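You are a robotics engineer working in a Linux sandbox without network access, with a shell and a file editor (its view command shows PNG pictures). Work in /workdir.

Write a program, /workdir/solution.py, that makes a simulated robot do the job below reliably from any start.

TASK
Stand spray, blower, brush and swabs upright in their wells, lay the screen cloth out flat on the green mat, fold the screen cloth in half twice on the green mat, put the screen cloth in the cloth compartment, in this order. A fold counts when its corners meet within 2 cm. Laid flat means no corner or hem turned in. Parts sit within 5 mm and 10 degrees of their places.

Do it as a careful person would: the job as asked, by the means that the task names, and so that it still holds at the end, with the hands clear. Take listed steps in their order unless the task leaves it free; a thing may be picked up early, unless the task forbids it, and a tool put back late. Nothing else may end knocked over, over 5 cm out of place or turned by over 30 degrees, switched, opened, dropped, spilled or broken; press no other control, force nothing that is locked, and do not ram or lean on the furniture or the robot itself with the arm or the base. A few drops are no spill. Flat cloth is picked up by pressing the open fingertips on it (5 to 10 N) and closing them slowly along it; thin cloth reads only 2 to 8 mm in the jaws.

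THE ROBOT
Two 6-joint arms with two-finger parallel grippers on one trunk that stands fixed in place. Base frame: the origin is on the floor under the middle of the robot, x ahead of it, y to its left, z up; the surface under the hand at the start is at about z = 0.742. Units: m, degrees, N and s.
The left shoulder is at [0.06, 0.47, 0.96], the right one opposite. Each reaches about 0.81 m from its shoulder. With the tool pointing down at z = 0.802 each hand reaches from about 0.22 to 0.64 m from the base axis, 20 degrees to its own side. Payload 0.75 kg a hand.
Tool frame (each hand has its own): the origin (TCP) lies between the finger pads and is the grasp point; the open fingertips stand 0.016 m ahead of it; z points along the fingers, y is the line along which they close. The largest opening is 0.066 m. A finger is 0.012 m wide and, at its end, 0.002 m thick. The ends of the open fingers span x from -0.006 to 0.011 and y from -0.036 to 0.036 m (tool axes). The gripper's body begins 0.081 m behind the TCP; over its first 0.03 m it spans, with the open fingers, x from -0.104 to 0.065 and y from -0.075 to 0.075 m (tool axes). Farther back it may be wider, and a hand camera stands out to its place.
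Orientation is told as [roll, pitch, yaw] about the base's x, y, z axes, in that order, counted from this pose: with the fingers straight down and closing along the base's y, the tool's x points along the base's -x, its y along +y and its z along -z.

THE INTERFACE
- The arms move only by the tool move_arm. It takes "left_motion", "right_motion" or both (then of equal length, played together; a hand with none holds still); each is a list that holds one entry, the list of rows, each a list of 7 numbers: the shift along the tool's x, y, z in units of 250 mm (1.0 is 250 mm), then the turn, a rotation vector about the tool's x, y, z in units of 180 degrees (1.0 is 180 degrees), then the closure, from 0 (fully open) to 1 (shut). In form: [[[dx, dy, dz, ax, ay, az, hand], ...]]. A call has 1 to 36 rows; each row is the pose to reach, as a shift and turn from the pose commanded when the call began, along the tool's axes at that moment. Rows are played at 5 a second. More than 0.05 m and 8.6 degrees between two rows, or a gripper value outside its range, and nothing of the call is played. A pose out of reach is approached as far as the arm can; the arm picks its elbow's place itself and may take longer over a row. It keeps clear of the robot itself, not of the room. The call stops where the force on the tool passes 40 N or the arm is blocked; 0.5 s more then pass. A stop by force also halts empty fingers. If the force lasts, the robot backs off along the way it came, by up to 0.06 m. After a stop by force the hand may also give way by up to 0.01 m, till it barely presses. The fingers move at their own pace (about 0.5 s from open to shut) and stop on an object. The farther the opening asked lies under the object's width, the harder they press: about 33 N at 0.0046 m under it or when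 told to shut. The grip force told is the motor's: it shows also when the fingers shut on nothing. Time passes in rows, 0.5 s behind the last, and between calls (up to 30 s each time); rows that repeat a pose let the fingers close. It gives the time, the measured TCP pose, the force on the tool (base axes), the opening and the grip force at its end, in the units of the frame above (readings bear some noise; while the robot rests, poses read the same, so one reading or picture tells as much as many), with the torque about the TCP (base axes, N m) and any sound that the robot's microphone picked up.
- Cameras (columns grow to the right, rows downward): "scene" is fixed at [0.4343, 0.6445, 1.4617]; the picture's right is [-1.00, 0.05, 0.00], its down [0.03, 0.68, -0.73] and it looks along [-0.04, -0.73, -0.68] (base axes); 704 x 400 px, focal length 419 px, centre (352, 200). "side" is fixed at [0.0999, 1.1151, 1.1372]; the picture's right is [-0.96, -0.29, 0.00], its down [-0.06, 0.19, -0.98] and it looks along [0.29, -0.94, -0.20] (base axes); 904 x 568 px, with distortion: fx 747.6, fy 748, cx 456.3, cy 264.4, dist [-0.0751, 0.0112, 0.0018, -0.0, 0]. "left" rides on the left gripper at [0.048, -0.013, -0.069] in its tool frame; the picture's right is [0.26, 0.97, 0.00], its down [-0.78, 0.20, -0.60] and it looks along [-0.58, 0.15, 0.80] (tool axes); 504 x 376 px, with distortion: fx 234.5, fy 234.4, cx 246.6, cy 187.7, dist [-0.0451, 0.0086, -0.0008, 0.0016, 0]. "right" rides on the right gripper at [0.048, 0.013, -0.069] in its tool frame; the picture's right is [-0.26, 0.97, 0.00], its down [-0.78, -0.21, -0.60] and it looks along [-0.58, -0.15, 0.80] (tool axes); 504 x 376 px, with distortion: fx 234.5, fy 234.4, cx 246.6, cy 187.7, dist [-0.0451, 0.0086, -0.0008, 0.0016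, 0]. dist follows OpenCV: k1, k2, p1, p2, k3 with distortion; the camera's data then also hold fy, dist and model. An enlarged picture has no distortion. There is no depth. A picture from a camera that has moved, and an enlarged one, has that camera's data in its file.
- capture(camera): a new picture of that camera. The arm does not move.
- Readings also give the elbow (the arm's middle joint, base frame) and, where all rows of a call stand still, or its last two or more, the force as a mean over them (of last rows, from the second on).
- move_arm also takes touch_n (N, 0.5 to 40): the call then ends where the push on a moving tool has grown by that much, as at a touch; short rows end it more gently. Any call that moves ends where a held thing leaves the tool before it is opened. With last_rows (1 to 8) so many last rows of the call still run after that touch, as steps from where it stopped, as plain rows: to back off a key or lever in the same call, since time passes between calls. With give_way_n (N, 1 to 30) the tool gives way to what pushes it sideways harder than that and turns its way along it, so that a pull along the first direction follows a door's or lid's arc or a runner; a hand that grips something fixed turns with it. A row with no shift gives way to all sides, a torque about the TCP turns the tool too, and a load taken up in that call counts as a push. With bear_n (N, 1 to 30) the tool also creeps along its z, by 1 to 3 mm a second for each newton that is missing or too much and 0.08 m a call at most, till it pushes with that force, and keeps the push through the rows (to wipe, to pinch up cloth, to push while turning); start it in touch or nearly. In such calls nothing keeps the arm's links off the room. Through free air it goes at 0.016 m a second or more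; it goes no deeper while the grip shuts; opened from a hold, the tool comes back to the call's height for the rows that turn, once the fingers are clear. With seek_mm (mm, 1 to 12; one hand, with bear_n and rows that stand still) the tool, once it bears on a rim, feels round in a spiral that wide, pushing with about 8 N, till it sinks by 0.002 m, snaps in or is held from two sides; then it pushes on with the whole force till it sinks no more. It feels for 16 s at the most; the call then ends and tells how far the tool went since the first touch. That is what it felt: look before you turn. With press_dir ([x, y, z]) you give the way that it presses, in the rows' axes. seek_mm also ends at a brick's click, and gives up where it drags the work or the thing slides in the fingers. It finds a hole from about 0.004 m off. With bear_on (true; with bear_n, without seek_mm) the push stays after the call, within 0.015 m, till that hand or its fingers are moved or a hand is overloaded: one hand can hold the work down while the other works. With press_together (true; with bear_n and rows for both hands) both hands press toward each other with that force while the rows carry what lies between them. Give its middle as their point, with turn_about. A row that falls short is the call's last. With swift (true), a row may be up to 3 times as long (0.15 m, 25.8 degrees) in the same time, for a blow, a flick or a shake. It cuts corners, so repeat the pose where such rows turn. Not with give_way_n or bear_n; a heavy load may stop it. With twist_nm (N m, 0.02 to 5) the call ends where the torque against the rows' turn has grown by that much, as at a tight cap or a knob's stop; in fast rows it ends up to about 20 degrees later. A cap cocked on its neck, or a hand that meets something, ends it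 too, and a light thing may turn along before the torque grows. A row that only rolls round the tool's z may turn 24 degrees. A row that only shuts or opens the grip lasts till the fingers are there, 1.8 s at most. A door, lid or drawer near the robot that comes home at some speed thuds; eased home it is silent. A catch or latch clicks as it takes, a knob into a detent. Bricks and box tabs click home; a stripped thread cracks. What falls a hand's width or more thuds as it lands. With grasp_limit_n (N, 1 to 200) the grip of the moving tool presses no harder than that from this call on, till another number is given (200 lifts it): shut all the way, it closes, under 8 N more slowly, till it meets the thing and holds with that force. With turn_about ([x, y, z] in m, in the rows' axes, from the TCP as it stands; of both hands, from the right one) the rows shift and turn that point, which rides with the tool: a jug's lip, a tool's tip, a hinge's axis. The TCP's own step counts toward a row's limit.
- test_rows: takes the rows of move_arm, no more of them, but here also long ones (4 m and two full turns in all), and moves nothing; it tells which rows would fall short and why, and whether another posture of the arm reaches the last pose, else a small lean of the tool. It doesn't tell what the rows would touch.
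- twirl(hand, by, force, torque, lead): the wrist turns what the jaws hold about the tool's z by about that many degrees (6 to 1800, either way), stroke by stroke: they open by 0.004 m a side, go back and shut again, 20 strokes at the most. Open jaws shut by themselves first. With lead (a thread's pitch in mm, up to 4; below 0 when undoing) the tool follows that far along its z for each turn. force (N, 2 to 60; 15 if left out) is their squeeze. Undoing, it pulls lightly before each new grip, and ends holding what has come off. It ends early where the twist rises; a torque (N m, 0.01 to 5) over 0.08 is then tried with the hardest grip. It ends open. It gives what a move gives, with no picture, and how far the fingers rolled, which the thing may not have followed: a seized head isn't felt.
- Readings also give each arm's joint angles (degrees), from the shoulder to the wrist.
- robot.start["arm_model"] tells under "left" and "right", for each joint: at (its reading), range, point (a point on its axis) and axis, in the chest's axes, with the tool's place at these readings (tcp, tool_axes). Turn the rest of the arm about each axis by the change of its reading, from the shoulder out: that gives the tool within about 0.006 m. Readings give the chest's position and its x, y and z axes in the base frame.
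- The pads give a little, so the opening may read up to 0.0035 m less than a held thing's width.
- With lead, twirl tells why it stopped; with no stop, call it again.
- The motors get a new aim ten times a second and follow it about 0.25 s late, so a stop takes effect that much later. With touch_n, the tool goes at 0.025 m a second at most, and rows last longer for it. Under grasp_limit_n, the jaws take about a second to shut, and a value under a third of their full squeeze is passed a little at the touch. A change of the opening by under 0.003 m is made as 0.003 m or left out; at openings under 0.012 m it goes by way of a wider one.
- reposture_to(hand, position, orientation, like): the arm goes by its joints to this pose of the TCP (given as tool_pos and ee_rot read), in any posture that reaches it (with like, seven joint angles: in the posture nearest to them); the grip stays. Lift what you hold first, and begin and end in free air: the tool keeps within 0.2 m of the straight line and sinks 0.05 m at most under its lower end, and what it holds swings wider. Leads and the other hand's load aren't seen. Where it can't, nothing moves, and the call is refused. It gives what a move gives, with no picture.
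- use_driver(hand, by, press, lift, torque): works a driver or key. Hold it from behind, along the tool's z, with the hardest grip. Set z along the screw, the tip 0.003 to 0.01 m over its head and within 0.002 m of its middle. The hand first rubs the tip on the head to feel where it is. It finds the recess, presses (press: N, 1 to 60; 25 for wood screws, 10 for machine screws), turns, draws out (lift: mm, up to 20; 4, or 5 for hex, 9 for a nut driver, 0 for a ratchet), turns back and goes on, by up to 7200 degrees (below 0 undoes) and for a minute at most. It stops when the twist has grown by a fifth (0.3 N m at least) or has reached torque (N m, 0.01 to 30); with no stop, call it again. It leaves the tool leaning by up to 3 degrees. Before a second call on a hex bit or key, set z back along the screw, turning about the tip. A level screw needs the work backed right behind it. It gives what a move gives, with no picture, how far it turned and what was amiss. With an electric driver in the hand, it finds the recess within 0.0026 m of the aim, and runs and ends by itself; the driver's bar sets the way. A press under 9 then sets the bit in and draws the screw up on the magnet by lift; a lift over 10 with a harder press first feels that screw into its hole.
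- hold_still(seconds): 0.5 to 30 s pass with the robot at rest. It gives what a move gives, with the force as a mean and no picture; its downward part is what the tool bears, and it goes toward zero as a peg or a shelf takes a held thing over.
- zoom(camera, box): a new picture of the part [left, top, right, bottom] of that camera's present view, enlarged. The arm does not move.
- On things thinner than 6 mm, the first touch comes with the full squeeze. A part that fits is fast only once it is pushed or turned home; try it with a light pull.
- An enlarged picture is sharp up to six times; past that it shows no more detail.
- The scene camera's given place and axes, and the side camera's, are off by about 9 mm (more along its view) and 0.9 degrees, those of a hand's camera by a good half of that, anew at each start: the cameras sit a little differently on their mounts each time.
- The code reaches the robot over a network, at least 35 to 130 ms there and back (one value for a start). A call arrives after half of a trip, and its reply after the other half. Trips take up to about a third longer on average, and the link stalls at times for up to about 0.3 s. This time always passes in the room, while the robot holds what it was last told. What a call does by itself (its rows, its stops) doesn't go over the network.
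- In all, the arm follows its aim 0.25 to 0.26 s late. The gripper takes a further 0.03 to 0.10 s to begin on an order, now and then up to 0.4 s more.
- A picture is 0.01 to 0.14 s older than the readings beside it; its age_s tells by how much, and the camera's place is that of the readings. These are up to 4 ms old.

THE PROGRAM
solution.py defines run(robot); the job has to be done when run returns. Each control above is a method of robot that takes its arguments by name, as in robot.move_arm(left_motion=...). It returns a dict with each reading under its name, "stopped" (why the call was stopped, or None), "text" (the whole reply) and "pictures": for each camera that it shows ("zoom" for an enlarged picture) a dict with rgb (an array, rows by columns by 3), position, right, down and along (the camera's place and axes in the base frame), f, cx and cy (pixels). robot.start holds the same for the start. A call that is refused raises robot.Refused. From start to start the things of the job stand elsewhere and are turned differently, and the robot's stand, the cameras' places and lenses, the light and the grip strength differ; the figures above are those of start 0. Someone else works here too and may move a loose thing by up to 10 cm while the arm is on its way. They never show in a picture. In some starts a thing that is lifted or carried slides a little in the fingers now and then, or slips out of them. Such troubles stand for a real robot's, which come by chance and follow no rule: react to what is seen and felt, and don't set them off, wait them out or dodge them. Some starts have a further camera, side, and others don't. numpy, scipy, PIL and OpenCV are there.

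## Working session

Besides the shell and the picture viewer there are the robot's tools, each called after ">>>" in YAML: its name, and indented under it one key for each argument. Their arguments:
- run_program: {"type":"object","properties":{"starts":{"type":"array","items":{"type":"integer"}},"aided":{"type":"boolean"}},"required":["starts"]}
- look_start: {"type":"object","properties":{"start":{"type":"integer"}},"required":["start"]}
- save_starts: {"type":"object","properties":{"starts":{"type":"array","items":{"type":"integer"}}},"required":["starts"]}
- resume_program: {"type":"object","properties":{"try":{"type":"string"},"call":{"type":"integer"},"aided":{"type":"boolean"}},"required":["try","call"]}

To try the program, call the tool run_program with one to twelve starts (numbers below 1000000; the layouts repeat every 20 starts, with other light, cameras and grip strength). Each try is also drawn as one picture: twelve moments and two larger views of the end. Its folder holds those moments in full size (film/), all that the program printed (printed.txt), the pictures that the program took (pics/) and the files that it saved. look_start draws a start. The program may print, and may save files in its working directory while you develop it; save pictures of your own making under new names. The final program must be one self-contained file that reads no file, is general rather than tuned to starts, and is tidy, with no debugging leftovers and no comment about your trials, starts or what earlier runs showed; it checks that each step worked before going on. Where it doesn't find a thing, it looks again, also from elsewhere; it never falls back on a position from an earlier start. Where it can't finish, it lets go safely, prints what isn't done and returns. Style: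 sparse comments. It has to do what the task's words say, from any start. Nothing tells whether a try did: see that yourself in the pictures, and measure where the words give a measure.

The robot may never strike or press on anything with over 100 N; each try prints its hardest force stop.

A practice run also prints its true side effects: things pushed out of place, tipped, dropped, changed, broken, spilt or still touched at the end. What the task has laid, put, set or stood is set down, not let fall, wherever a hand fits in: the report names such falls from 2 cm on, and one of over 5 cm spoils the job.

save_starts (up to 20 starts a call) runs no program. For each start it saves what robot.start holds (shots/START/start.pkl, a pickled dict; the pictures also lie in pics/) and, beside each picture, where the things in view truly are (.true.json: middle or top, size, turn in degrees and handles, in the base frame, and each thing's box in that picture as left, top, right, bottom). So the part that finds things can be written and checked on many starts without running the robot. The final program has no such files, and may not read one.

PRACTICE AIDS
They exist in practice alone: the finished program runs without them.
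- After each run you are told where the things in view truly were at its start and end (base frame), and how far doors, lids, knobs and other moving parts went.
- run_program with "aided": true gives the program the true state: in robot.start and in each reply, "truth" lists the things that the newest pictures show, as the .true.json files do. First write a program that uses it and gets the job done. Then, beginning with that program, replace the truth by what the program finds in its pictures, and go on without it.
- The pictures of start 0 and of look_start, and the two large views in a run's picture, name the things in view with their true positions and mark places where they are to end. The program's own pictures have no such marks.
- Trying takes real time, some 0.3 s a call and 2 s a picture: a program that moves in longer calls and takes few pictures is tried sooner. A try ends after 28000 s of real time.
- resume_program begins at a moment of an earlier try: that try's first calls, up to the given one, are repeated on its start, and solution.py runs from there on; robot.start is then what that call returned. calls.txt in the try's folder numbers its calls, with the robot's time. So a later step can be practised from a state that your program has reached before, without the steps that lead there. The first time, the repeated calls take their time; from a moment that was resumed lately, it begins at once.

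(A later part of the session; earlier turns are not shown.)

```bash
cd /workdir; wc -l src/*.py; cat dev/vary.py; python3 dev/sm.py runs/120_*
```

```text
   202 src/a_geometry.py
   410 src/b_arms.py
   189 src/c_calibration.py
   295 src/d_items.py
   162 src/e_sheet.py
   396 src/f_wells.py
   150 src/g_fingers.py
   268 src/h_spread.py
   122 src/i_folds.py
    30 src/z_run.py
  2224 total
ROUNDS=16
_stow=Folder.stow
def _stow2(self, packet):
    ok=_stow(self, packet)
    if ok:
        try:
            case=self.packer.case; way=case.axes[1]; F=self.fingers; ob=F.obstacles; F.obstacles=ob[ob[:,2]>CASE_Z+.01]
            view=self.packer.find_case(); p=sheet_in([view, self.rig.look("scene")], FLOOR_Z+.007)
            self.around=p.centre; log('EXTRA'); self.draw_top(p.corners().mean(0)[1], way, .01*way)
        except Exception: log(traceback.format_exc())
    return ok
Folder.stow=_stow2
tart108 .2 D p2 .31 D p3.2 .35 D p2 .38 W361 p2 .5 p2/2 .7 p2/2 .78 p2/2 .78 p2/2 
   n50 c412 .98 F[2,1,2,-4]z[5,1,3,1] m4,6 p2/2 
   n52 c440 .51 STRIP 6,14 S4.0@26 p1 
   n58 c474 .26 PK21 [[6,1,19],[-9,2,3],[-4,3,6],[6,-5,8]] S10.3@23 
   n65 c493 .26 PK20 [[7,-5,19],[-9,4,8],[-6,7,11],[8,-7,8]] p2 The kit is packed.
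tart109 .23 D p2 .33 D p3.1 .43 D p2 .37 D p3.3 .42 D p3 .4 D p2 .35 D p2 .37 D p2 .33 W366 p3.3 .37 .37 D p2 .42 D p2 .51 D p2 .4 W329 p2 .44 p2/2 .61 p3/2 .66 D p3 .4 W305 .42 D p2 .38 D p2 .5 W356 p2 .56 .56 p2/2 Stopped: the cloth cou
tart110 .2 D p5.8 .33 D p0 p7.1 .53 W350 p2 .59 p2/2 
   n43 c312 .99 F[-1,0,1,0]z[1,4,3,1] m9,5 p2/2 
   n45 c338 .51 STRIP 6,7 S6.1@25 
   n48 c358 .27 PK19 [[-1,3,11],[-6,-7,1],[-1,-4,2],[6,7,6]] S10.0@21 
   n55 c377 .27 PK20 [[6,-12,11],[-6,3,3],[-1,5,5],[2,5,10]] The kit is packed.
tart111 .27 D p3 .4 W378 p2 .6 p2/2 
   n42 c291 .98 F[0,2,-1,-2]z[3,2,2,1] m10,5 p2/2 
   n44 c318 .51 STRIP 5,7 S4.0@26 p2 
   n50 c355 .25 PK16 [[5,7,10],[-7,-1,1],[-3,1,3],[3,-6,6]] S10.0@23 
   n57 c377 .27 PK18 [[5,-4,14],[-6,5,3],[-4,7,7],[6,-7,9]] p2 The kit is packed.
tart112 .2 D p2 .41 D LOST:pinch>approach .41 D p2 .42 W356 p2 .65 p2/2 
   n47 c332 .91 F[1,-64,-32,-5]z[1,1,5,7] 
   n48 c347 .98 F[-3,-28,-28,-4]z[1,1,4,7] m7,20 p2/2 
   n50 c377 .99 F[0,-3,-16,-3]z[1,1,4,7] m5,15 FORCE FORCE 
   n51 c393 .99 F[-1,-15,-14,-2]z[1,1,4,7] m9,11 p2/2 
   n53 c419 .52 STRIP 5,14 S2.8@25 p2 
   n59 c454 .25 PK19 [[1,4,1],[-6,-11,2],[7,1,10],[-2,5,13]] S10.9@22 
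   n66 c477 .26 PK18 [[5,10,3],[-6,-4,4],[5,-1,10],[-4,-3,14]] The kit is packed.
tart113 .21 D p3.1 .3 D p0 p0 p2 .49 D p2 .44 W359 p2 .59 p2/2 
   n47 c362 .88 F[-16,-59,-28,-17]z[1,11,9,11] p2/2 .77 p2/2 
   n51 c420 1.0 F[-14,-12,1,-3]z[14,1,1,1] m9,7 p2/2 
   n53 c448 .51 STRIP 7,9 S2.4@25 p2 
   n59 c482 .26 PK27 [[3,7,11],[-13,-11,12],[5,6,1],[4,-2,2]] S6.8@23 
   n66 c501 .26 PK26 [[1,6,12],[-6,-16,13],[3,7,3],[2,2,4]] p2 The kit is packed.
tart114 .23 D p2 .35 D p7.2 .41 W318 p2 .31 .31 D p2 .47 W347 p10.6 .64 p2/2 .76 p2/2 .84 p2/2 .85 D p2 .38 D p2 .42 D p3.1 .3 D p2 .34 W351 p2 .29 .29 D p9.8 .32 D p3 .36 D p2 .35 W359 p2 .38 .38 D p2 .51 W346 p2 .54 p2/2 .84 p3/0 p2 .71 p2/2 .84 p3/2 Stopped: the cloth cou
tart115 .2 D p8.6 .33 D p1 .45 W348 p2 .57 p2/2 .83 
   n53 c378 .98 F[1,-14,1,3]z[1,7,1,1] m19,5 p2/2 
   n55 c412 .99 F[0,-4,0,2]z[1,8,2,1] m11,4 p3/2 
   n57 c441 .52 STRIP 6,11 S2.6@25 p2 
   n63 c477 .26 PK15 [[3,7,4],[0,-2,3],[0,3,1],[-2,-7,8]] S9.9@23 
   n70 c497 .26 PK21 [[1,6,7],[-2,3,5],[0,5,3],[1,-15,11]] p2 The kit is packed.
tart116 .26 D p2 .32 D p2 .44 W358 p2 .44 p2/2 .63 p2/2 .85 p2/2 .78 p2/2 
   n50 c426 .96 F[-11,-1,-3,-4]z[1,1,2,1] m20,10 
   n51 c444 .98 F[-2,1,-12,1]z[1,1,2,1] m15,6 p2/2 
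   n53 c475 .96 F[2,-26,-1,0]z[1,1,1,1] 
   n54 c493 .98 F[2,-3,-11,0]z[1,1,2,1] m19,5 p2/2 
   n56 c527 .99 F[0,0,-3,0]z[1,1,1,1] m8,4 p2/2 
   n58 c554 .52 STRIP 4,5 S2.5@22 p2 
   n64 c593 .27 PK10 [[-5,1,2],[-1,-1,2],[5,-2,5],[-1,3,5]] S7.0@22 
   n71 c614 .26 PK19 [[-6,5,4],[-3,5,5],[5,2,8],[4,-11,7]] The kit is packed.
tart117 .18 D p4.0 .33 D p2 .42 W346 p2 .54 p2/2 
   n43 c309 1.0 F[4,1,3,3]z[4,1,1,1] m2,6 p2/2 
   n45 c334 .52 STRIP 2,6 S7.7@24 .34 D p2 .42 W339 p2 .63 p2/2 .84 p2/2 
   n55 c454 1.0 F[1,2,3,-5]z[5,1,1,8] m5,4 p2/2 
   n57 c479 .52 STRIP 5,9 S3.2@24 p2 
   n63 c513 .26 PK15 [[-8,1,10],[-2,3,2],[2,-3,3],[7,-1,5]] S10.1@22 
   n70 c532 .26 PK15 [[-2,-6,14],[-3,7,5],[-2,4,6],[8,-4,7]] p2 The kit is packed.
tart118 .21 D p2 .36 D p2 .41 W358 p2 .62 p2/2 
   n43 c308 .92 F[-3,-1,-48,-1]z[1,11,8,1] p2/2 
   n45 c334 .87 F[-112,-11,-9,-4]z[1,11,1,15] p2/2 .85 p2/2 
   n49 c392 .98 F[0,-2,-6,-3]z[1,13,6,1] m5,7 p2/2 
   n51 c417 .5 STRIP 7,11 S3.2@25 FORCE LOST:fold_second>carry .45 D p2 FORCE LOST:draw_out>carry .37 D p0 p3 FORCE LOST:draw_out>carry .38 D p2 FORCE LOST:draw_out>carry .33 D p2 FORCE LOST:draw_out>carry .26 D p2 FORCE LOST:draw_out>carry .27 D p5.2 LOST:draw_out>carry .32 D p2 FORCE LOST:draw_out>carry .36 D p2 FORCE LOST:draw_out>carry .37 D p2 FORCE LOST:draw_out>carry Stopped: the cloth cou
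tart119 LOST:bring>take LOST:bring>take LOST:bring>take LOST:bring>take LOST:bring>take LOST:bring>take LOST:bring>take LOST:bring>take LOST:bring>take LOST:bring>take LOST:bring>take LOST:bring>take Stopped: the spray cou
```

```bash
cd /workdir; cat src/a_geometry.py src/b_arms.py src/z_run.py
```

```text
"""Packs a cleaning kit: four upright items into their wells, then the cloth, flattened and folded twice."""
import contextlib
import itertools
from collections import namedtuple

import cv2
import numpy as np
from scipy.ndimage import gaussian_filter, map_coordinates
from scipy.optimize import least_squares
from scipy.spatial import cKDTree
from scipy.spatial.transform import Rotation

HANDS = ("left", "right")
TABLE_Z = 0.740
MAT_Z = 0.742
UP = np.array([0.0, 0.0, 1.0])
POINTING_DOWN = np.diag([-1.0, 1.0, -1.0])
JAW = 0.066
TIP = 0.016


class GiveUp(Exception):
    """A step could not be done."""


class Lost(Exception):
    """A thing is not where it should be, on the table or in a hand."""


# ---------------------------------------------------------------- geometry

def norm(v):
    return np.linalg.norm(v, axis=-1)


def unit(v):
    v = np.asarray(v, float)
    return v / np.maximum(norm(v), 1e-12)[..., None]


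def rotation(vector):
    return cv2.Rodrigues(np.asarray(vector, float))[0]


def turn_between(a, b):
    """Rotation vector, in base axes, that takes orientation a to b."""
    return Rotation.from_matrix(b @ a.T).as_rotvec()


def yawed(degrees):
    return rotation(UP * np.radians(degrees))


def facing(heading, lean=0.0, spin=0.0):
    """Fingers down, rolled by spin, then leaning towards the heading."""
    return yawed(heading) @ rotation([0, -np.radians(lean), 0]) @ yawed(spin) @ POINTING_DOWN


def tilt_of(pose):
    """Rotation vector that takes fingers pointing down to those of the pose."""
    axis = np.cross(-UP, pose[1][:, 2])
    return unit(axis) * np.arctan2(norm(axis), -pose[1][2, 2])


def lean_of(pose):
    return np.degrees(norm(tilt_of(pose)))


def raised(pose, height):
    return pose[0] + height * UP, pose[1]


def tip_of(pose):
    return pose[0] + TIP * pose[1][:, 2]


def bearing(v):
    return np.degrees(np.arctan2(v[1], v[0]))


def towards(degrees):
    return np.array([np.cos(np.radians(degrees)), np.sin(np.radians(degrees))])


def wrap(degrees, period=360.0):
    return (degrees + period / 2) % period - period / 2


def at(xy, z):
    return np.array([xy[0], xy[1], z], float)


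def left_of(v):
    return np.stack([-v[..., 1], v[..., 0]], -1)


def blobs(mask, least=1):
    """Connected parts of a mask, largest first."""
    count, labels, stats, _ = cv2.connectedComponentsWithStats(mask.astype(np.uint8))
    order = 1 + np.argsort(-stats[1:, cv2.CC_STAT_AREA])
    return [labels == k for k in order if stats[k, cv2.CC_STAT_AREA] >= least]


def morph(mask, operation, size):
    kernel = cv2.getStructuringElement(cv2.MORPH_ELLIPSE, (size, size))
    return cv2.morphologyEx(mask.astype(np.uint8), operation, kernel) > 0


def sample(image, pixels, outside=np.nan):
    where = np.moveaxis(np.asarray(pixels)[..., ::-1], -1, 0)
    return map_coordinates(image, where, order=1, cval=outside)


class View:
    """A picture and the pose of the camera that took it."""

    def __init__(self, picture):
        self.rgb, self.cache = picture["rgb"], {}
        self.size = np.array(self.rgb.shape[1::-1])
        self.focal = np.array([picture["f"], picture.get("fy", picture["f"])])
        self.centre = np.array([picture["cx"], picture["cy"]]) - 0.5
        self.dist = np.asarray(picture.get("dist", np.zeros(5)), float)
        u, _, v = np.linalg.svd(np.array([picture["right"], picture["down"], picture["along"]]).T)
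        self.told = (np.array(picture["position"], float), u @ v)
        self.position, self.axes = self.told

    def project(self, points, pose=None):
        position, axes = pose or (self.position, self.axes)
        c = (np.asarray(points) - position) @ axes
        depth = np.maximum(c[..., 2], 1e-4)
        x, y = c[..., 0] / depth, c[..., 1] / depth
        k1, k2, p1, p2, k3 = self.dist
        r = np.minimum(x * x + y * y, 3.0)
        s = 1 + r * (k1 + r * (k2 + r * k3))
        near = r < 3.0
        xd = x * s + near * (2 * p1 * x * y + p2 * (r + 2 * x * x))
        yd = y * s + near * (p1 * (r + 2 * y * y) + 2 * p2 * x * y)
        return np.stack([xd, yd], -1) * self.focal + self.centre

    def rays(self, pixels):
        pixels = np.asarray(pixels, float)
        flat = ((pixels - self.centre) / self.focal).reshape(-1, 1, 2)
        flat = cv2.undistortPoints(flat, np.eye(3), self.dist).reshape(pixels.shape)
        return unit(np.concatenate([flat, np.ones(flat.shape[:-1] + (1,))], -1) @ self.axes.T)

    def on_plane(self, pixels, z):
        rays = self.rays(pixels)
        return self.position + rays * ((z - self.position[2]) / np.minimum(rays[..., 2:], -1e-3))

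    def scale(self, point):
        """Pixels to the metre at this point."""
        return self.focal[0] / norm(point - self.position)

    def inside(self, pixels, margin=0):
        return np.all((pixels >= margin) & (pixels <= self.size - 1 - margin), -1)

    def shows(self, points):
        """Whether points are in the picture and not behind an arm or the camera's own fingers."""
        rays = unit(points - self.position)
        free = self.inside(self.project(points), 2)
        for centre, radius in self.balls:
            free &= rays @ (centre - self.position) < np.sqrt(max(norm(centre - self.position) ** 2 - radius ** 2, 0))
        if self.tool is not None:
            eye, rays = (self.position - self.tool[0]) @ self.tool[1], rays @ self.tool[1]
            depth = (points - self.tool[0]) @ self.tool[1][:, 2]
            for back in np.linspace(0, 0.075, 22):
                p = eye + rays * ((TIP + 0.003 - back - eye[2]) / np.maximum(rays[..., 2:], 0.01))
                beyond = abs(p[..., 1]) - self.gap / 2
                free &= ((depth < p[..., 2]) | (abs(p[..., 0] - 0.001) > 0.009 + 0.2 * back)
                         | (beyond < -0.0015) | (beyond > 0.008 + 0.6 * back))
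        return free

    def logs(self, blur):
        if blur not in self.cache:
            self.cache[blur] = cv2.split(np.log(cv2.GaussianBlur(self.rgb.astype(np.float32), (0, 0), blur) + 3))
        return self.cache[blur]

    def colours(self, blur=0.8):
        """Log brightness and the log ratios red/green and blue/green."""
        red, green, blue = self.logs(blur)
        return (red + green + blue) / 3, red - green, blue - green


class Raster:
    """A grid on a level plane, onto which views are warped. Rows run along x, columns along y."""

    def __init__(self, low, high, step):
        self.low, self.step = np.asarray(low, float), step
        self.shape = tuple(np.ceil((np.asarray(high) - self.low) / step).astype(int))
        self.xy = self.low + np.moveaxis(np.indices(self.shape), 0, -1) * step

    def warp(self, view, image, z, outside=0):
        pixels = view.project(np.dstack([self.xy, np.full(self.shape, z)]))
        pixels = np.clip(pixels, -1e4, 1e4).astype(np.float32)
        return cv2.remap(image.astype(np.float32), pixels, None, cv2.INTER_LINEAR, borderValue=[outside] * 3)

    def cells(self, xy):
        """Points as (column, row), the order that OpenCV uses."""
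        return ((np.asarray(xy)[..., :2] - self.low) / self.step)[..., ::-1]

    def points(self, cells):
        return self.low + np.asarray(cells, float)[..., ::-1] * self.step
# ---------------------------------------------------------------- arms

JOINTS = [0, 1, 3, 4, 5, 6]
# How far each joint trails its aim, by friction and by droop: a fixed part and a part per N m.
FRICTION = np.radians([[0.17, 0.50, 0.48, 0.17, 0.24, 0.20], [0, 0.10, 0, 0, 0, 0]])
DROOP = np.radians([[0, 0.25, 0, 0, 0, 0], [0, 0.17, 0.11, 0.7, 0.38, 0]])
# Error terms of an arm: joint zeros, sag per N m, stand shift, camera shift, camera turn.
ERROR_MEAN = np.r_[np.zeros(6), np.radians([0, 0.04, 0.13, 0, -0.3, 0]), np.zeros(9)]
ERROR_SPREAD = np.r_[np.radians([1, 1, 1, 3, 1.5, 3]), np.radians([0.01, 0.03, 0.05, 0.3, 0.2, 0.1]),
                     [0.003] * 3, [0.005] * 3, np.radians([0.5] * 3)]

# Balls that fit closely around a hand: x, y, z in its tool frame, and the radius.
HAND_HULL = np.array([(-0.088, 0, -0.115, 0.033), (-0.05, 0, -0.125, 0.035), (0.05, 0, -0.08, 0.03), (0, 0, -0.125, 0.055),
                      (0, -0.05, -0.1, 0.035), (0, 0.05, -0.1, 0.035), (0, 0, -0.17, 0.045), (0, 0, -0.2, 0.045),
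                      (0, -0.03, -0.05, 0.025), (0, 0.03, -0.05, 0.025), (0, 0, -0.005, 0.035)])


class Arm:
    """Kinematics of one arm, with the errors between its readings and its true pose."""

    def __init__(self, side, start):
        model = start["arm_model"][side]
        chest, chest_axes = np.array(start["chest position"]), np.array(start["chest axes"]).T
        self.side = side
        self.zero = np.radians(model["at"])[JOINTS]
        self.limits = np.radians(model["range"])[JOINTS]
        self.pivots = chest + np.array(model["point"])[JOINTS] @ chest_axes.T
        self.hinges = unit(np.array(model["axis"])[JOINTS] @ chest_axes.T)
        u, _, v = np.linalg.svd(chest_axes @ np.array(model["tool_axes"]).T)
        self.home = (chest + chest_axes @ model["tcp"], u @ v)
        self.shoulder = self.pivots[1]
        self.hand_length = norm(self.home[0] - self.pivots[4])
        self.links = norm(np.diff(self.pivots[[1, 2, 4]], axis=0))
        self.span = self.links.sum()
        upper, lower = unit(np.diff(self.pivots[[1, 2, 4]], axis=0))
        self.straight_elbow = self.zero[2] - np.arccos(upper @ lower)
        position, axes = View(start["pictures"][side]).told
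        tcp = np.array(start[side + "_tool_pos"])
        self.mount = (self.home[1].T @ (position - tcp), self.home[1].T @ axes)
        self.errors = ERROR_MEAN.copy()
        self.joints = self.zero.copy()
        self.read(start)
        self.wanted = self.joints.copy()
        self.aim = self.forward(self.joints)[:2]
        self.aim_known = False
        self.goal = self.pose
        self.closure = float(np.clip(1 - self.gap / JAW, 0, 1))

    def forward(self, joints):
        turn, shift, pivots, hinges = np.eye(3), np.zeros(3), [], []
        for pivot, hinge, angle in zip(self.pivots, self.hinges, joints - self.zero):
            pivots.append(turn @ pivot + shift)
            hinges.append(turn @ hinge)
            step = rotation(hinge * angle)
            shift = shift + turn @ (pivot - step @ pivot)
            turn = turn @ step
        return turn @ self.home[0] + shift, turn @ self.home[1], np.array(pivots), np.array(hinges)

    def inverse(self, position, axes, joints):
        stretch = position - self.hand_length * axes[:, 2] - self.shoulder
        position = position - unit(stretch) * max(0.0, norm(stretch) - self.span + 0.001)
        for _ in range(25):
            p, r, pivots, hinges = self.forward(joints)
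            miss = np.r_[position - p, turn_between(r, axes)]
            if norm(miss) < 2e-5:
                break
            jacobian = np.vstack([np.cross(hinges, p - pivots).T, hinges.T])
            step = np.linalg.solve(jacobian.T @ jacobian + 1e-5 * np.eye(6), jacobian.T @ miss)
            joints = joints + step * min(1.0, 0.3 / norm(step))
            joints[2] = max(joints[2], self.straight_elbow + 0.05)
        return joints

    def torques(self, joints):
        tcp, axes, pivots, hinges = self.forward(joints)
        centres = np.array([pivots[0], *((pivots[1:5] + pivots[2:6]) / 2), tcp - axes @ [0.01, 0, 0.095]])
        weights = -9.81 * np.outer([0, 0.8, 0.35, 0.4, 0.12, 0.55], UP)
        return np.array([np.cross(centres[j:] - pivots[j], weights[j:]).sum(0) @ hinges[j] for j in range(6)])

    def servo_aim(self, joints, way):
        """The joint aim that brings the arm to these joints when it moves this way (-1 to 1 for each)."""
        load = self.torques(joints)
        return joints - DROOP[0] - DROOP[1] * load + way * (FRICTION[0] + FRICTION[1] * abs(load))

    def true_pose(self, joints, errors=None, torques=None):
        errors = self.errors if errors is None else errors
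        torques = self.torques(joints) if torques is None else torques
        position, axes = self.forward(joints + errors[:6] + errors[6:12] * torques)[:2]
        return position + errors[12:15], axes

    def joints_for(self, pose, seed):
        """The joint readings at which the tool truly has this pose, or comes near it with the elbow still bent."""
        stretch = pose[0] - self.hand_length * pose[1][:, 2] - self.shoulder
        position = pose[0] - self.errors[12:15] - unit(stretch) * max(0.0, norm(stretch) - self.span + 0.01)
        joints = self.inverse(position, pose[1], seed + self.errors[:6]) - self.errors[:6]
        return joints - self.errors[6:12] * self.torques(joints)

    def camera(self, tool, errors=None):
        errors = self.errors if errors is None else errors
        return (tool[0] + tool[1] @ (self.mount[0] + errors[15:18]),
                tool[1] @ rotation(errors[18:21]) @ self.mount[1])

    def joints_of(self, view):
        axes = view.told[1] @ self.mount[1].T
        return self.inverse(view.told[0] - axes @ self.mount[0], axes, self.joints)

    def read(self, reply):
        axes = Rotation.from_euler("xyz", reply[self.side + "_ee_rot"], degrees=True).as_matrix() @ POINTING_DOWN
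        rough = np.radians(reply[self.side + "_joint angles"])[JOINTS]
        self.joints = self.inverse(np.array(reply[self.side + "_tool_pos"]), axes, rough)
        self.gap = reply[self.side + "_finger_gap"]

    @property
    def pose(self):
        return self.true_pose(self.joints)

    def outward(self, point):
        return bearing(np.asarray(point)[:2] - self.shoulder[:2])

    def can(self, pose):
        """Whether the pose is in reach, clear of the joints' ends and of a straight wrist."""
        position, axes = pose
        stretch = position - self.hand_length * axes[:, 2] - self.shoulder
        if not 0.19 < norm(stretch) < self.span - 0.014:
            return False
        upper = self.upper_arm(stretch)
        forearm = unit(stretch - upper)
        hinge = unit(np.cross(forearm, axes[:, 2]))
        return (unit(upper)[2] > np.sin(np.radians(11)) and hinge @ np.cross(UP, unit(at(stretch, 0))) > -0.5
                and hinge @ axes[:, 1] > -0.93 and np.cos(np.radians(119)) < forearm @ axes[:, 2] < np.cos(np.radians(20)))

    def upper_arm(self, stretch):
        """From the shoulder to the elbow, when the wrist is this far from the shoulder."""
        length, (upper, lower) = norm(stretch), self.links
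        angle = np.arcsin(stretch[2] / length) + np.arccos(min(1.0, (upper ** 2 + length ** 2 - lower ** 2) / (2 * upper * length)))
        return upper * (unit(at(stretch, 0)) * np.cos(angle) + UP * np.sin(angle))

    def hull(self, pose):
        """Centres and radii of balls around the hand and the forearm."""
        wrist = pose[0] - self.hand_length * pose[1][:, 2]
        forearm = np.linspace(wrist, self.shoulder + self.upper_arm(wrist - self.shoulder), 7)
        return np.r_[pose[0] + HAND_HULL[:, :3] @ pose[1].T, forearm], np.r_[HAND_HULL[:, 3], np.full(7, 0.04)]
< truncated line 344 >
    def reach(self, point, yaw=None, least=0, most=70, ahead=0.0):
        """The pose at a point that leans outward no more than it has to, or None."""
        out = self.outward(point)
        for lean in np.arange(least, most + 0.1, 2):
            axes = facing(out, lean, 0 if yaw is None else yaw - out)
            if self.can((point - ahead * axes[:, 2], axes)):
                return point - ahead * axes[:, 2], axes
        return None

    def level(self, point, yaw):
        """The most upright pose that has both fingertips at the height of the point, or None."""
        for lean in sorted(range(-30, 41, 2), key=abs):
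            axes = facing(yaw, lean)
            if self.can((point - TIP * axes[:, 2], axes)):
                return point - TIP * axes[:, 2], axes
        return None

    def bulk(self):
        """Balls, as (centre, radius), that enclose the arm and the hand."""
        tcp, axes = self.pose
        joints = self.forward(self.joints + self.errors[:6])[2][[1, 2, 4]]
        chain = np.vstack([self.shoulder - 0.1 * UP, joints, tcp - 0.12 * axes[:, 2]])
        balls = [(p, 0.07) for a, b in zip(chain, chain[1:]) for p in np.linspace(a, b, 6)]
        return balls + [(tcp + axes @ [x, 0, z], radius) for x, z, radius in (
            (-0.05, -0.13, 0.1), (0.02, -0.11, 0.09), (0.06, -0.075, 0.045), (0, -0.055, 0.03 + self.gap / 2),
            (0, -0.025, 0.02 + self.gap / 2), (0, 0.003, 0.015 + self.gap / 2))]

    def above(self, pose, height):
        """A pose higher up with the same yaw."""
        return self.reach(pose[0] + height * UP, self.yaw(pose)) or (pose[0] + height * UP, pose[1])

    def yaw(self, pose):
        return bearing(-(rotation(-tilt_of(pose)) @ pose[1])[:, 0])

    def blend(self, a, b, part):
        """Orientation between two poses; the roll goes the way round that the wrist allows."""
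        def split(pose):
            out = self.outward(pose[0])
            return np.r_[tilt_of(pose), out + wrap(self.yaw(pose) - out)]
        mixed = split(a) * (1 - part) + split(b) * part
        return rotation(mixed[:3]) @ facing(mixed[3])

    def line(self, start, end, count):
        return [(start[0] + (end[0] - start[0]) * k / count, self.blend(start, end, k / count))
                for k in range(1, count + 1)]

    def rows_needed(self, start, end, speed):
        path = [start] + self.line(start, end, 4)
        turn = sum(norm(turn_between(a[1], b[1])) for a, b in zip(path, path[1:]))
        return max(1, int(np.ceil(max(norm(end[0] - start[0]) / (speed / 5), np.degrees(turn) / 6.5))))


class Rig:
    """The robot, moved and looked through in true coordinates."""

    def __init__(self, robot):
        self.robot = robot
        self.arms = {side: Arm(side, robot.start) for side in HANDS}
        self.scene = View(robot.start["pictures"]["scene"]).told
        self.reply = robot.start

    def take(self, reply):
        self.reply = reply
        for arm in self.arms.values():
            arm.read(reply)
        return reply

    def send(self, plans, **options):
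        """Plays lists of (joint aims, closure). Gives the reason of a stop, or None."""
        rows = {side: [(*self.arms[side].forward(q)[:2], closure) for q, closure in plan]
                for side, plan in plans.items()}
        last = {side: self.arms[side].aim for side in plans}
        steps = []
        for row in zip(*rows.values()):
            row = dict(zip(rows, row))
            turns = {side: turn_between(last[side][1], row[side][1]) for side in row}
            longest = max(max(norm(row[s][0] - last[s][0]) / 0.049, norm(turns[s]) / 0.147) for s in row)
            parts = 1 + int(longest / (3 if options.get("swift") else 1))
            for part in np.arange(1, parts + 1) / parts:
                steps.append({s: (last[s][0] + (row[s][0] - last[s][0]) * part,
                                  rotation(turns[s] * part) @ last[s][1], row[s][2]) for s in row})
            last = row
        for chunk in np.array_split(np.arange(len(steps)), -(-len(steps) // 36)):
            motions = {}
            for side in plans:
                origin, axes = self.arms[side].aim
                motions[side + "_motion"] = [[
                    [*map(float, axes.T @ (p - origin) / 0.25), *map(float, axes.T @ turn_between(axes, r) / np.pi),
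                     float(np.clip(closure, 0, 1))] for p, r, closure in (steps[k][side] for k in chunk)]]
            stopped = self.take(self.robot.move_arm(**motions, **options))["stopped"]
            for side in plans:
                arm = self.arms[side]
                arm.aim, arm.closure = steps[chunk[-1]][side][:2], steps[chunk[-1]][side][2]
                if stopped:
                    arm.aim, arm.goal, arm.wanted = arm.forward(arm.joints)[:2], arm.pose, arm.joints
                    arm.aim_known = False
            if stopped:
                return stopped
        return None

    def follow(self, paths, closures=None, relax=True, **options):
        """Follows equally long lists of true poses, leading each joint by its friction."""
        plans = {}
        for side, path in paths.items():
            arm = self.arms[side]
            joints, ways = [arm.wanted], [np.zeros(6)]
            for pose in path:
                joints.append(arm.joints_for(pose, joints[-1]))
                ways.append(np.clip(ways[-1] + (joints[-1] - joints[-2]) / np.radians(0.3), -1, 1))
            shut = np.broadcast_to((closures or {}).get(side, arm.closure), len(path))
            plans[side] = [(arm.servo_aim(q, way), c) for q, way, c in zip(joints[1:], ways[1:], shut)]
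            if relax:
                plans[side] += [plans[side][-1]] * 2 + [(arm.servo_aim(joints[-1], 0), shut[-1])]
            arm.goal, arm.wanted = path[-1], joints[-1]
        return self.send(plans, **options)

    def paths(self, routes, speed):
        """The rows along straight lines through equally long lists of poses."""
        paths = {side: route[:1] for side, route in routes.items()}
        for leg in list(zip(*routes.values()))[1:]:
            count = max(self.arms[side].rows_needed(paths[side][-1], end, speed) for side, end in zip(routes, leg))
            for side, end in zip(routes, leg):
                paths[side] += self.arms[side].line(paths[side][-1], end, count)
        return paths

    def gaps(self, paths):
        """The room between the two arms in each row."""
        gaps = []
        for row in zip(*paths.values()):
            (a, a_radii), (b, b_radii) = (arm.hull(dict(zip(paths, row)).get(side, arm.goal)) for side, arm in self.arms.items())
            gaps.append((norm(a[:, None] - b) - a_radii[:, None] - b_radii).min())
        return np.array(gaps)

    def move(self, speed=0.17, closures=None, relax=True, close=False, **routes):
        """Goes in straight lines through a pose, or a list of poses, for each hand given. They may only meet if close."""
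        routes = {side: route if isinstance(route, list) else [route] for side, route in routes.items()}
        paths = self.paths({side: [self.arms[side].goal] + route for side, route in routes.items()}, speed)
        gaps = self.gaps(paths)
        if gaps.min() < min(0.0, gaps[0]) - 0.004 and not close:
            log("TOO NEAR", gaps.round(3))
            return "the arms would meet"
        for side in routes:
            arm = self.arms[side]
            if not arm.aim_known and arm.goal[0][2] > TABLE_Z + 0.04:
                self.synchronise(side)
        stopped = self.follow({side: path[1:] for side, path in paths.items()}, closures, relax)
        for side in routes:
            arm = self.arms[side]
            if abs(arm.wanted - arm.joints).max() > np.radians(2.5) or norm(arm.pose[0] - arm.goal[0]) > 0.009:
                arm.aim_known = False
        return stopped

    def settle(self, *sides, within=0.0012):
        """Nudges the joints until the tools are at their goals."""
        extra = {side: np.zeros(6) for side in sides}
        for side in sides:
            if not self.arms[side].aim_known and self.arms[side].goal[0][2] > TABLE_Z + 0.04:
                self.synchronise(side)
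        for _ in range(4):
            plans = {}
            for side in sides:
                arm = self.arms[side]
                miss = arm.wanted - arm.joints
                if norm(arm.pose[0] - arm.goal[0]) > within or norm(miss) > np.radians(1.0):
                    extra[side] = np.where(extra[side] * miss > 0, extra[side], 0) + 0.7 * miss.clip(-0.02, 0.02)
                    push = arm.servo_aim(arm.wanted + extra[side], 0.9 * np.tanh(miss / np.radians(0.04)))
                    plans[side] = [(push, arm.closure)] * 3 + [(arm.servo_aim(arm.wanted, 0), arm.closure)]
            if not plans or self.send(plans):
                return

    def home_in(self, side, poses):
        """Goes through poses that lie close together, adding at each what the joints fell short by before."""
        arm, way, extra = self.arms[side], np.zeros(6), np.zeros(6)
        for pose in poses:
            joints = arm.joints_for(pose, arm.wanted)
            way = np.clip(way + (joints - arm.wanted) / np.radians(0.3), -1, 1)
            arm.goal, arm.wanted = pose, joints
            if self.send({side: [(arm.servo_aim(joints + extra, way), arm.closure)] * 2}):
                raise Lost
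            extra += 0.7 * (joints - arm.joints).clip(-0.01, 0.01)
            log("  home", ((arm.pose[0] - pose[0]) * 1000).round(1), np.degrees(arm.joints - joints).round(2))

    def synchronise(self, side):
        """Makes the controller's aim known again; only in free air."""
        arm = self.arms[side]
        position, axes = arm.forward(arm.servo_aim(arm.wanted, 0))[:2]
        angles = Rotation.from_matrix(axes @ POINTING_DOWN).as_euler("xyz", degrees=True)
        like = np.zeros(7)
        like[JOINTS] = np.degrees(arm.wanted)
        try:
            self.take(self.robot.reposture_to(hand=side, position=position.tolist(), orientation=angles.tolist(),
                                              like=like.tolist()))
            arm.aim, arm.aim_known = (position, axes), True
        except self.robot.Refused:
            pass

    def jaws(self, openings, rows=2, **options):
        """Sets the opening, in metres, of each hand given."""
        plans = {}
        for side, opening in openings.items():
            arm = self.arms[side]
            still = arm.inverse(*arm.aim, arm.wanted)
            plans[side] = [(still, closure) for closure in np.linspace(arm.closure, 1 - opening / JAW, rows + 1)[1:]]
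        return self.send(plans, **options)

    def press(self, side, force, opening=None, rows=3, way=-UP, **options):
        """Bears with a force, straight down unless told otherwise, and may close the fingers meanwhile."""
        arm = self.arms[side]
        opening = JAW * (1 - arm.closure) if opening is None else opening
        aim = arm.aim
        stopped = self.jaws({side: opening}, rows, bear_n=force, press_dir=(way @ aim[1]).tolist(), **options)
        if not stopped:
            arm.aim = (aim[0] + way * (way @ (arm.forward(arm.joints)[0] - aim[0])), aim[1])
        arm.goal, arm.wanted, arm.aim_known = arm.pose, arm.joints, False
        return stopped

    def look(self, camera, box=None):
        if box is None:
            view = View(self.robot.capture(camera=camera)["pictures"][camera])
        else:
            view = View(self.robot.zoom(camera=camera, box=[int(v) for v in box])["pictures"]["zoom"])
        view.camera, view.tool = camera, None
        view.balls = [ball for side in HANDS if side != camera for ball in self.arms[side].bulk()]
        if camera == "scene":
            view.position, view.axes = self.scene
        else:
            arm = self.arms[camera]
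            view.joints, view.gap = arm.joints_of(view), arm.gap
            view.tool = arm.true_pose(view.joints)
            view.position, view.axes = arm.camera(view.tool)
        return view

    def look_at(self, camera, points, margin=1.15):
        """An enlarged picture that takes in these points."""
        frame = View(self.robot.start["pictures"][camera])
        pose = self.scene if camera == "scene" else self.arms[camera].camera(self.arms[camera].pose)
        pixels = np.clip(frame.project(points, pose), 0, frame.size)
        low, high = pixels.min(0), pixels.max(0)
        half = frame.size / 2 * np.clip(((high - low) * margin / frame.size).max(), 1 / 6, 1)
        middle = np.clip((low + high) / 2, half, frame.size - half)
        if half[0] > 0.45 * frame.size[0]:
            return self.look(camera)
        return self.look(camera, np.round(np.r_[middle - half, middle + half]))

    def lift(self, *sides, height=0.87):
        """Raises those hands straight up that are lower than this."""
        low = {side: self.arms[side].goal for side in sides if self.arms[side].goal[0][2] < height - 0.01}
        if low:
            self.move(relax=False, **{side: [(pose[0] + 0.03 * UP, pose[1]), self.arms[side].above(pose, max(height - pose[0][2], 0.03))]
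                                      for side, pose in low.items()})

    def vantage(self, side, target, distance):
        """A pose from which the hand's camera sees the target between the open fingers."""
        arm = self.arms[side]
        for lean in range(0, 62, 3):
            axes = facing(arm.outward(target), lean)
            pose = (target - axes @ (arm.mount[0] + distance * unit([-0.42, 0, 1])), axes)
            if arm.can(pose):
                return pose
        return self.parked(side)

    def parked(self, side):
        arm = self.arms[side]
        out = 12.0 if side == "left" else 0.0
        return at(arm.shoulder[:2] + 0.27 * towards(out), 1.03), facing(out)

    def park(self, *sides):
        self.move(speed=0.22, **{side: self.parked(side) for side in sides or HANDS})
# ---------------------------------------------------------------- the job

def withdraw(rig):
    rig.lift(*HANDS, height=TRAVEL_Z)
    rig.park()


def run(robot):
    rig, items, packer, folder = Rig(robot), kit(), None, None
    try:
        mat = calibrate(rig)
        packer = Packer(rig, mat, items)
        packer.find_case()
        for item in items:
            packer.pack(item)
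        packer.heap = packer.heap[:0]
        withdraw(rig)
        folder = Folder(Fingers(rig, packer.obstacles(None)), mat, packer)
        folder.work()
        print("The kit is packed.")
    except Exception as trouble:
        log(traceback.format_exc())
        undone = [f"stand the {item.name} in its well" for item in items if not item.packed]
        undone += CLOTH_STEPS[folder.done if folder else 0:]
        print(f"Stopped: {str(trouble) or type(trouble).__name__}. Not done: {', '.join(undone)}.")
        if packer and packer.held:
            packer.set_down(packer.loose()[0])
        elif folder:
            folder.fingers.put_down()
    withdraw(rig)
```

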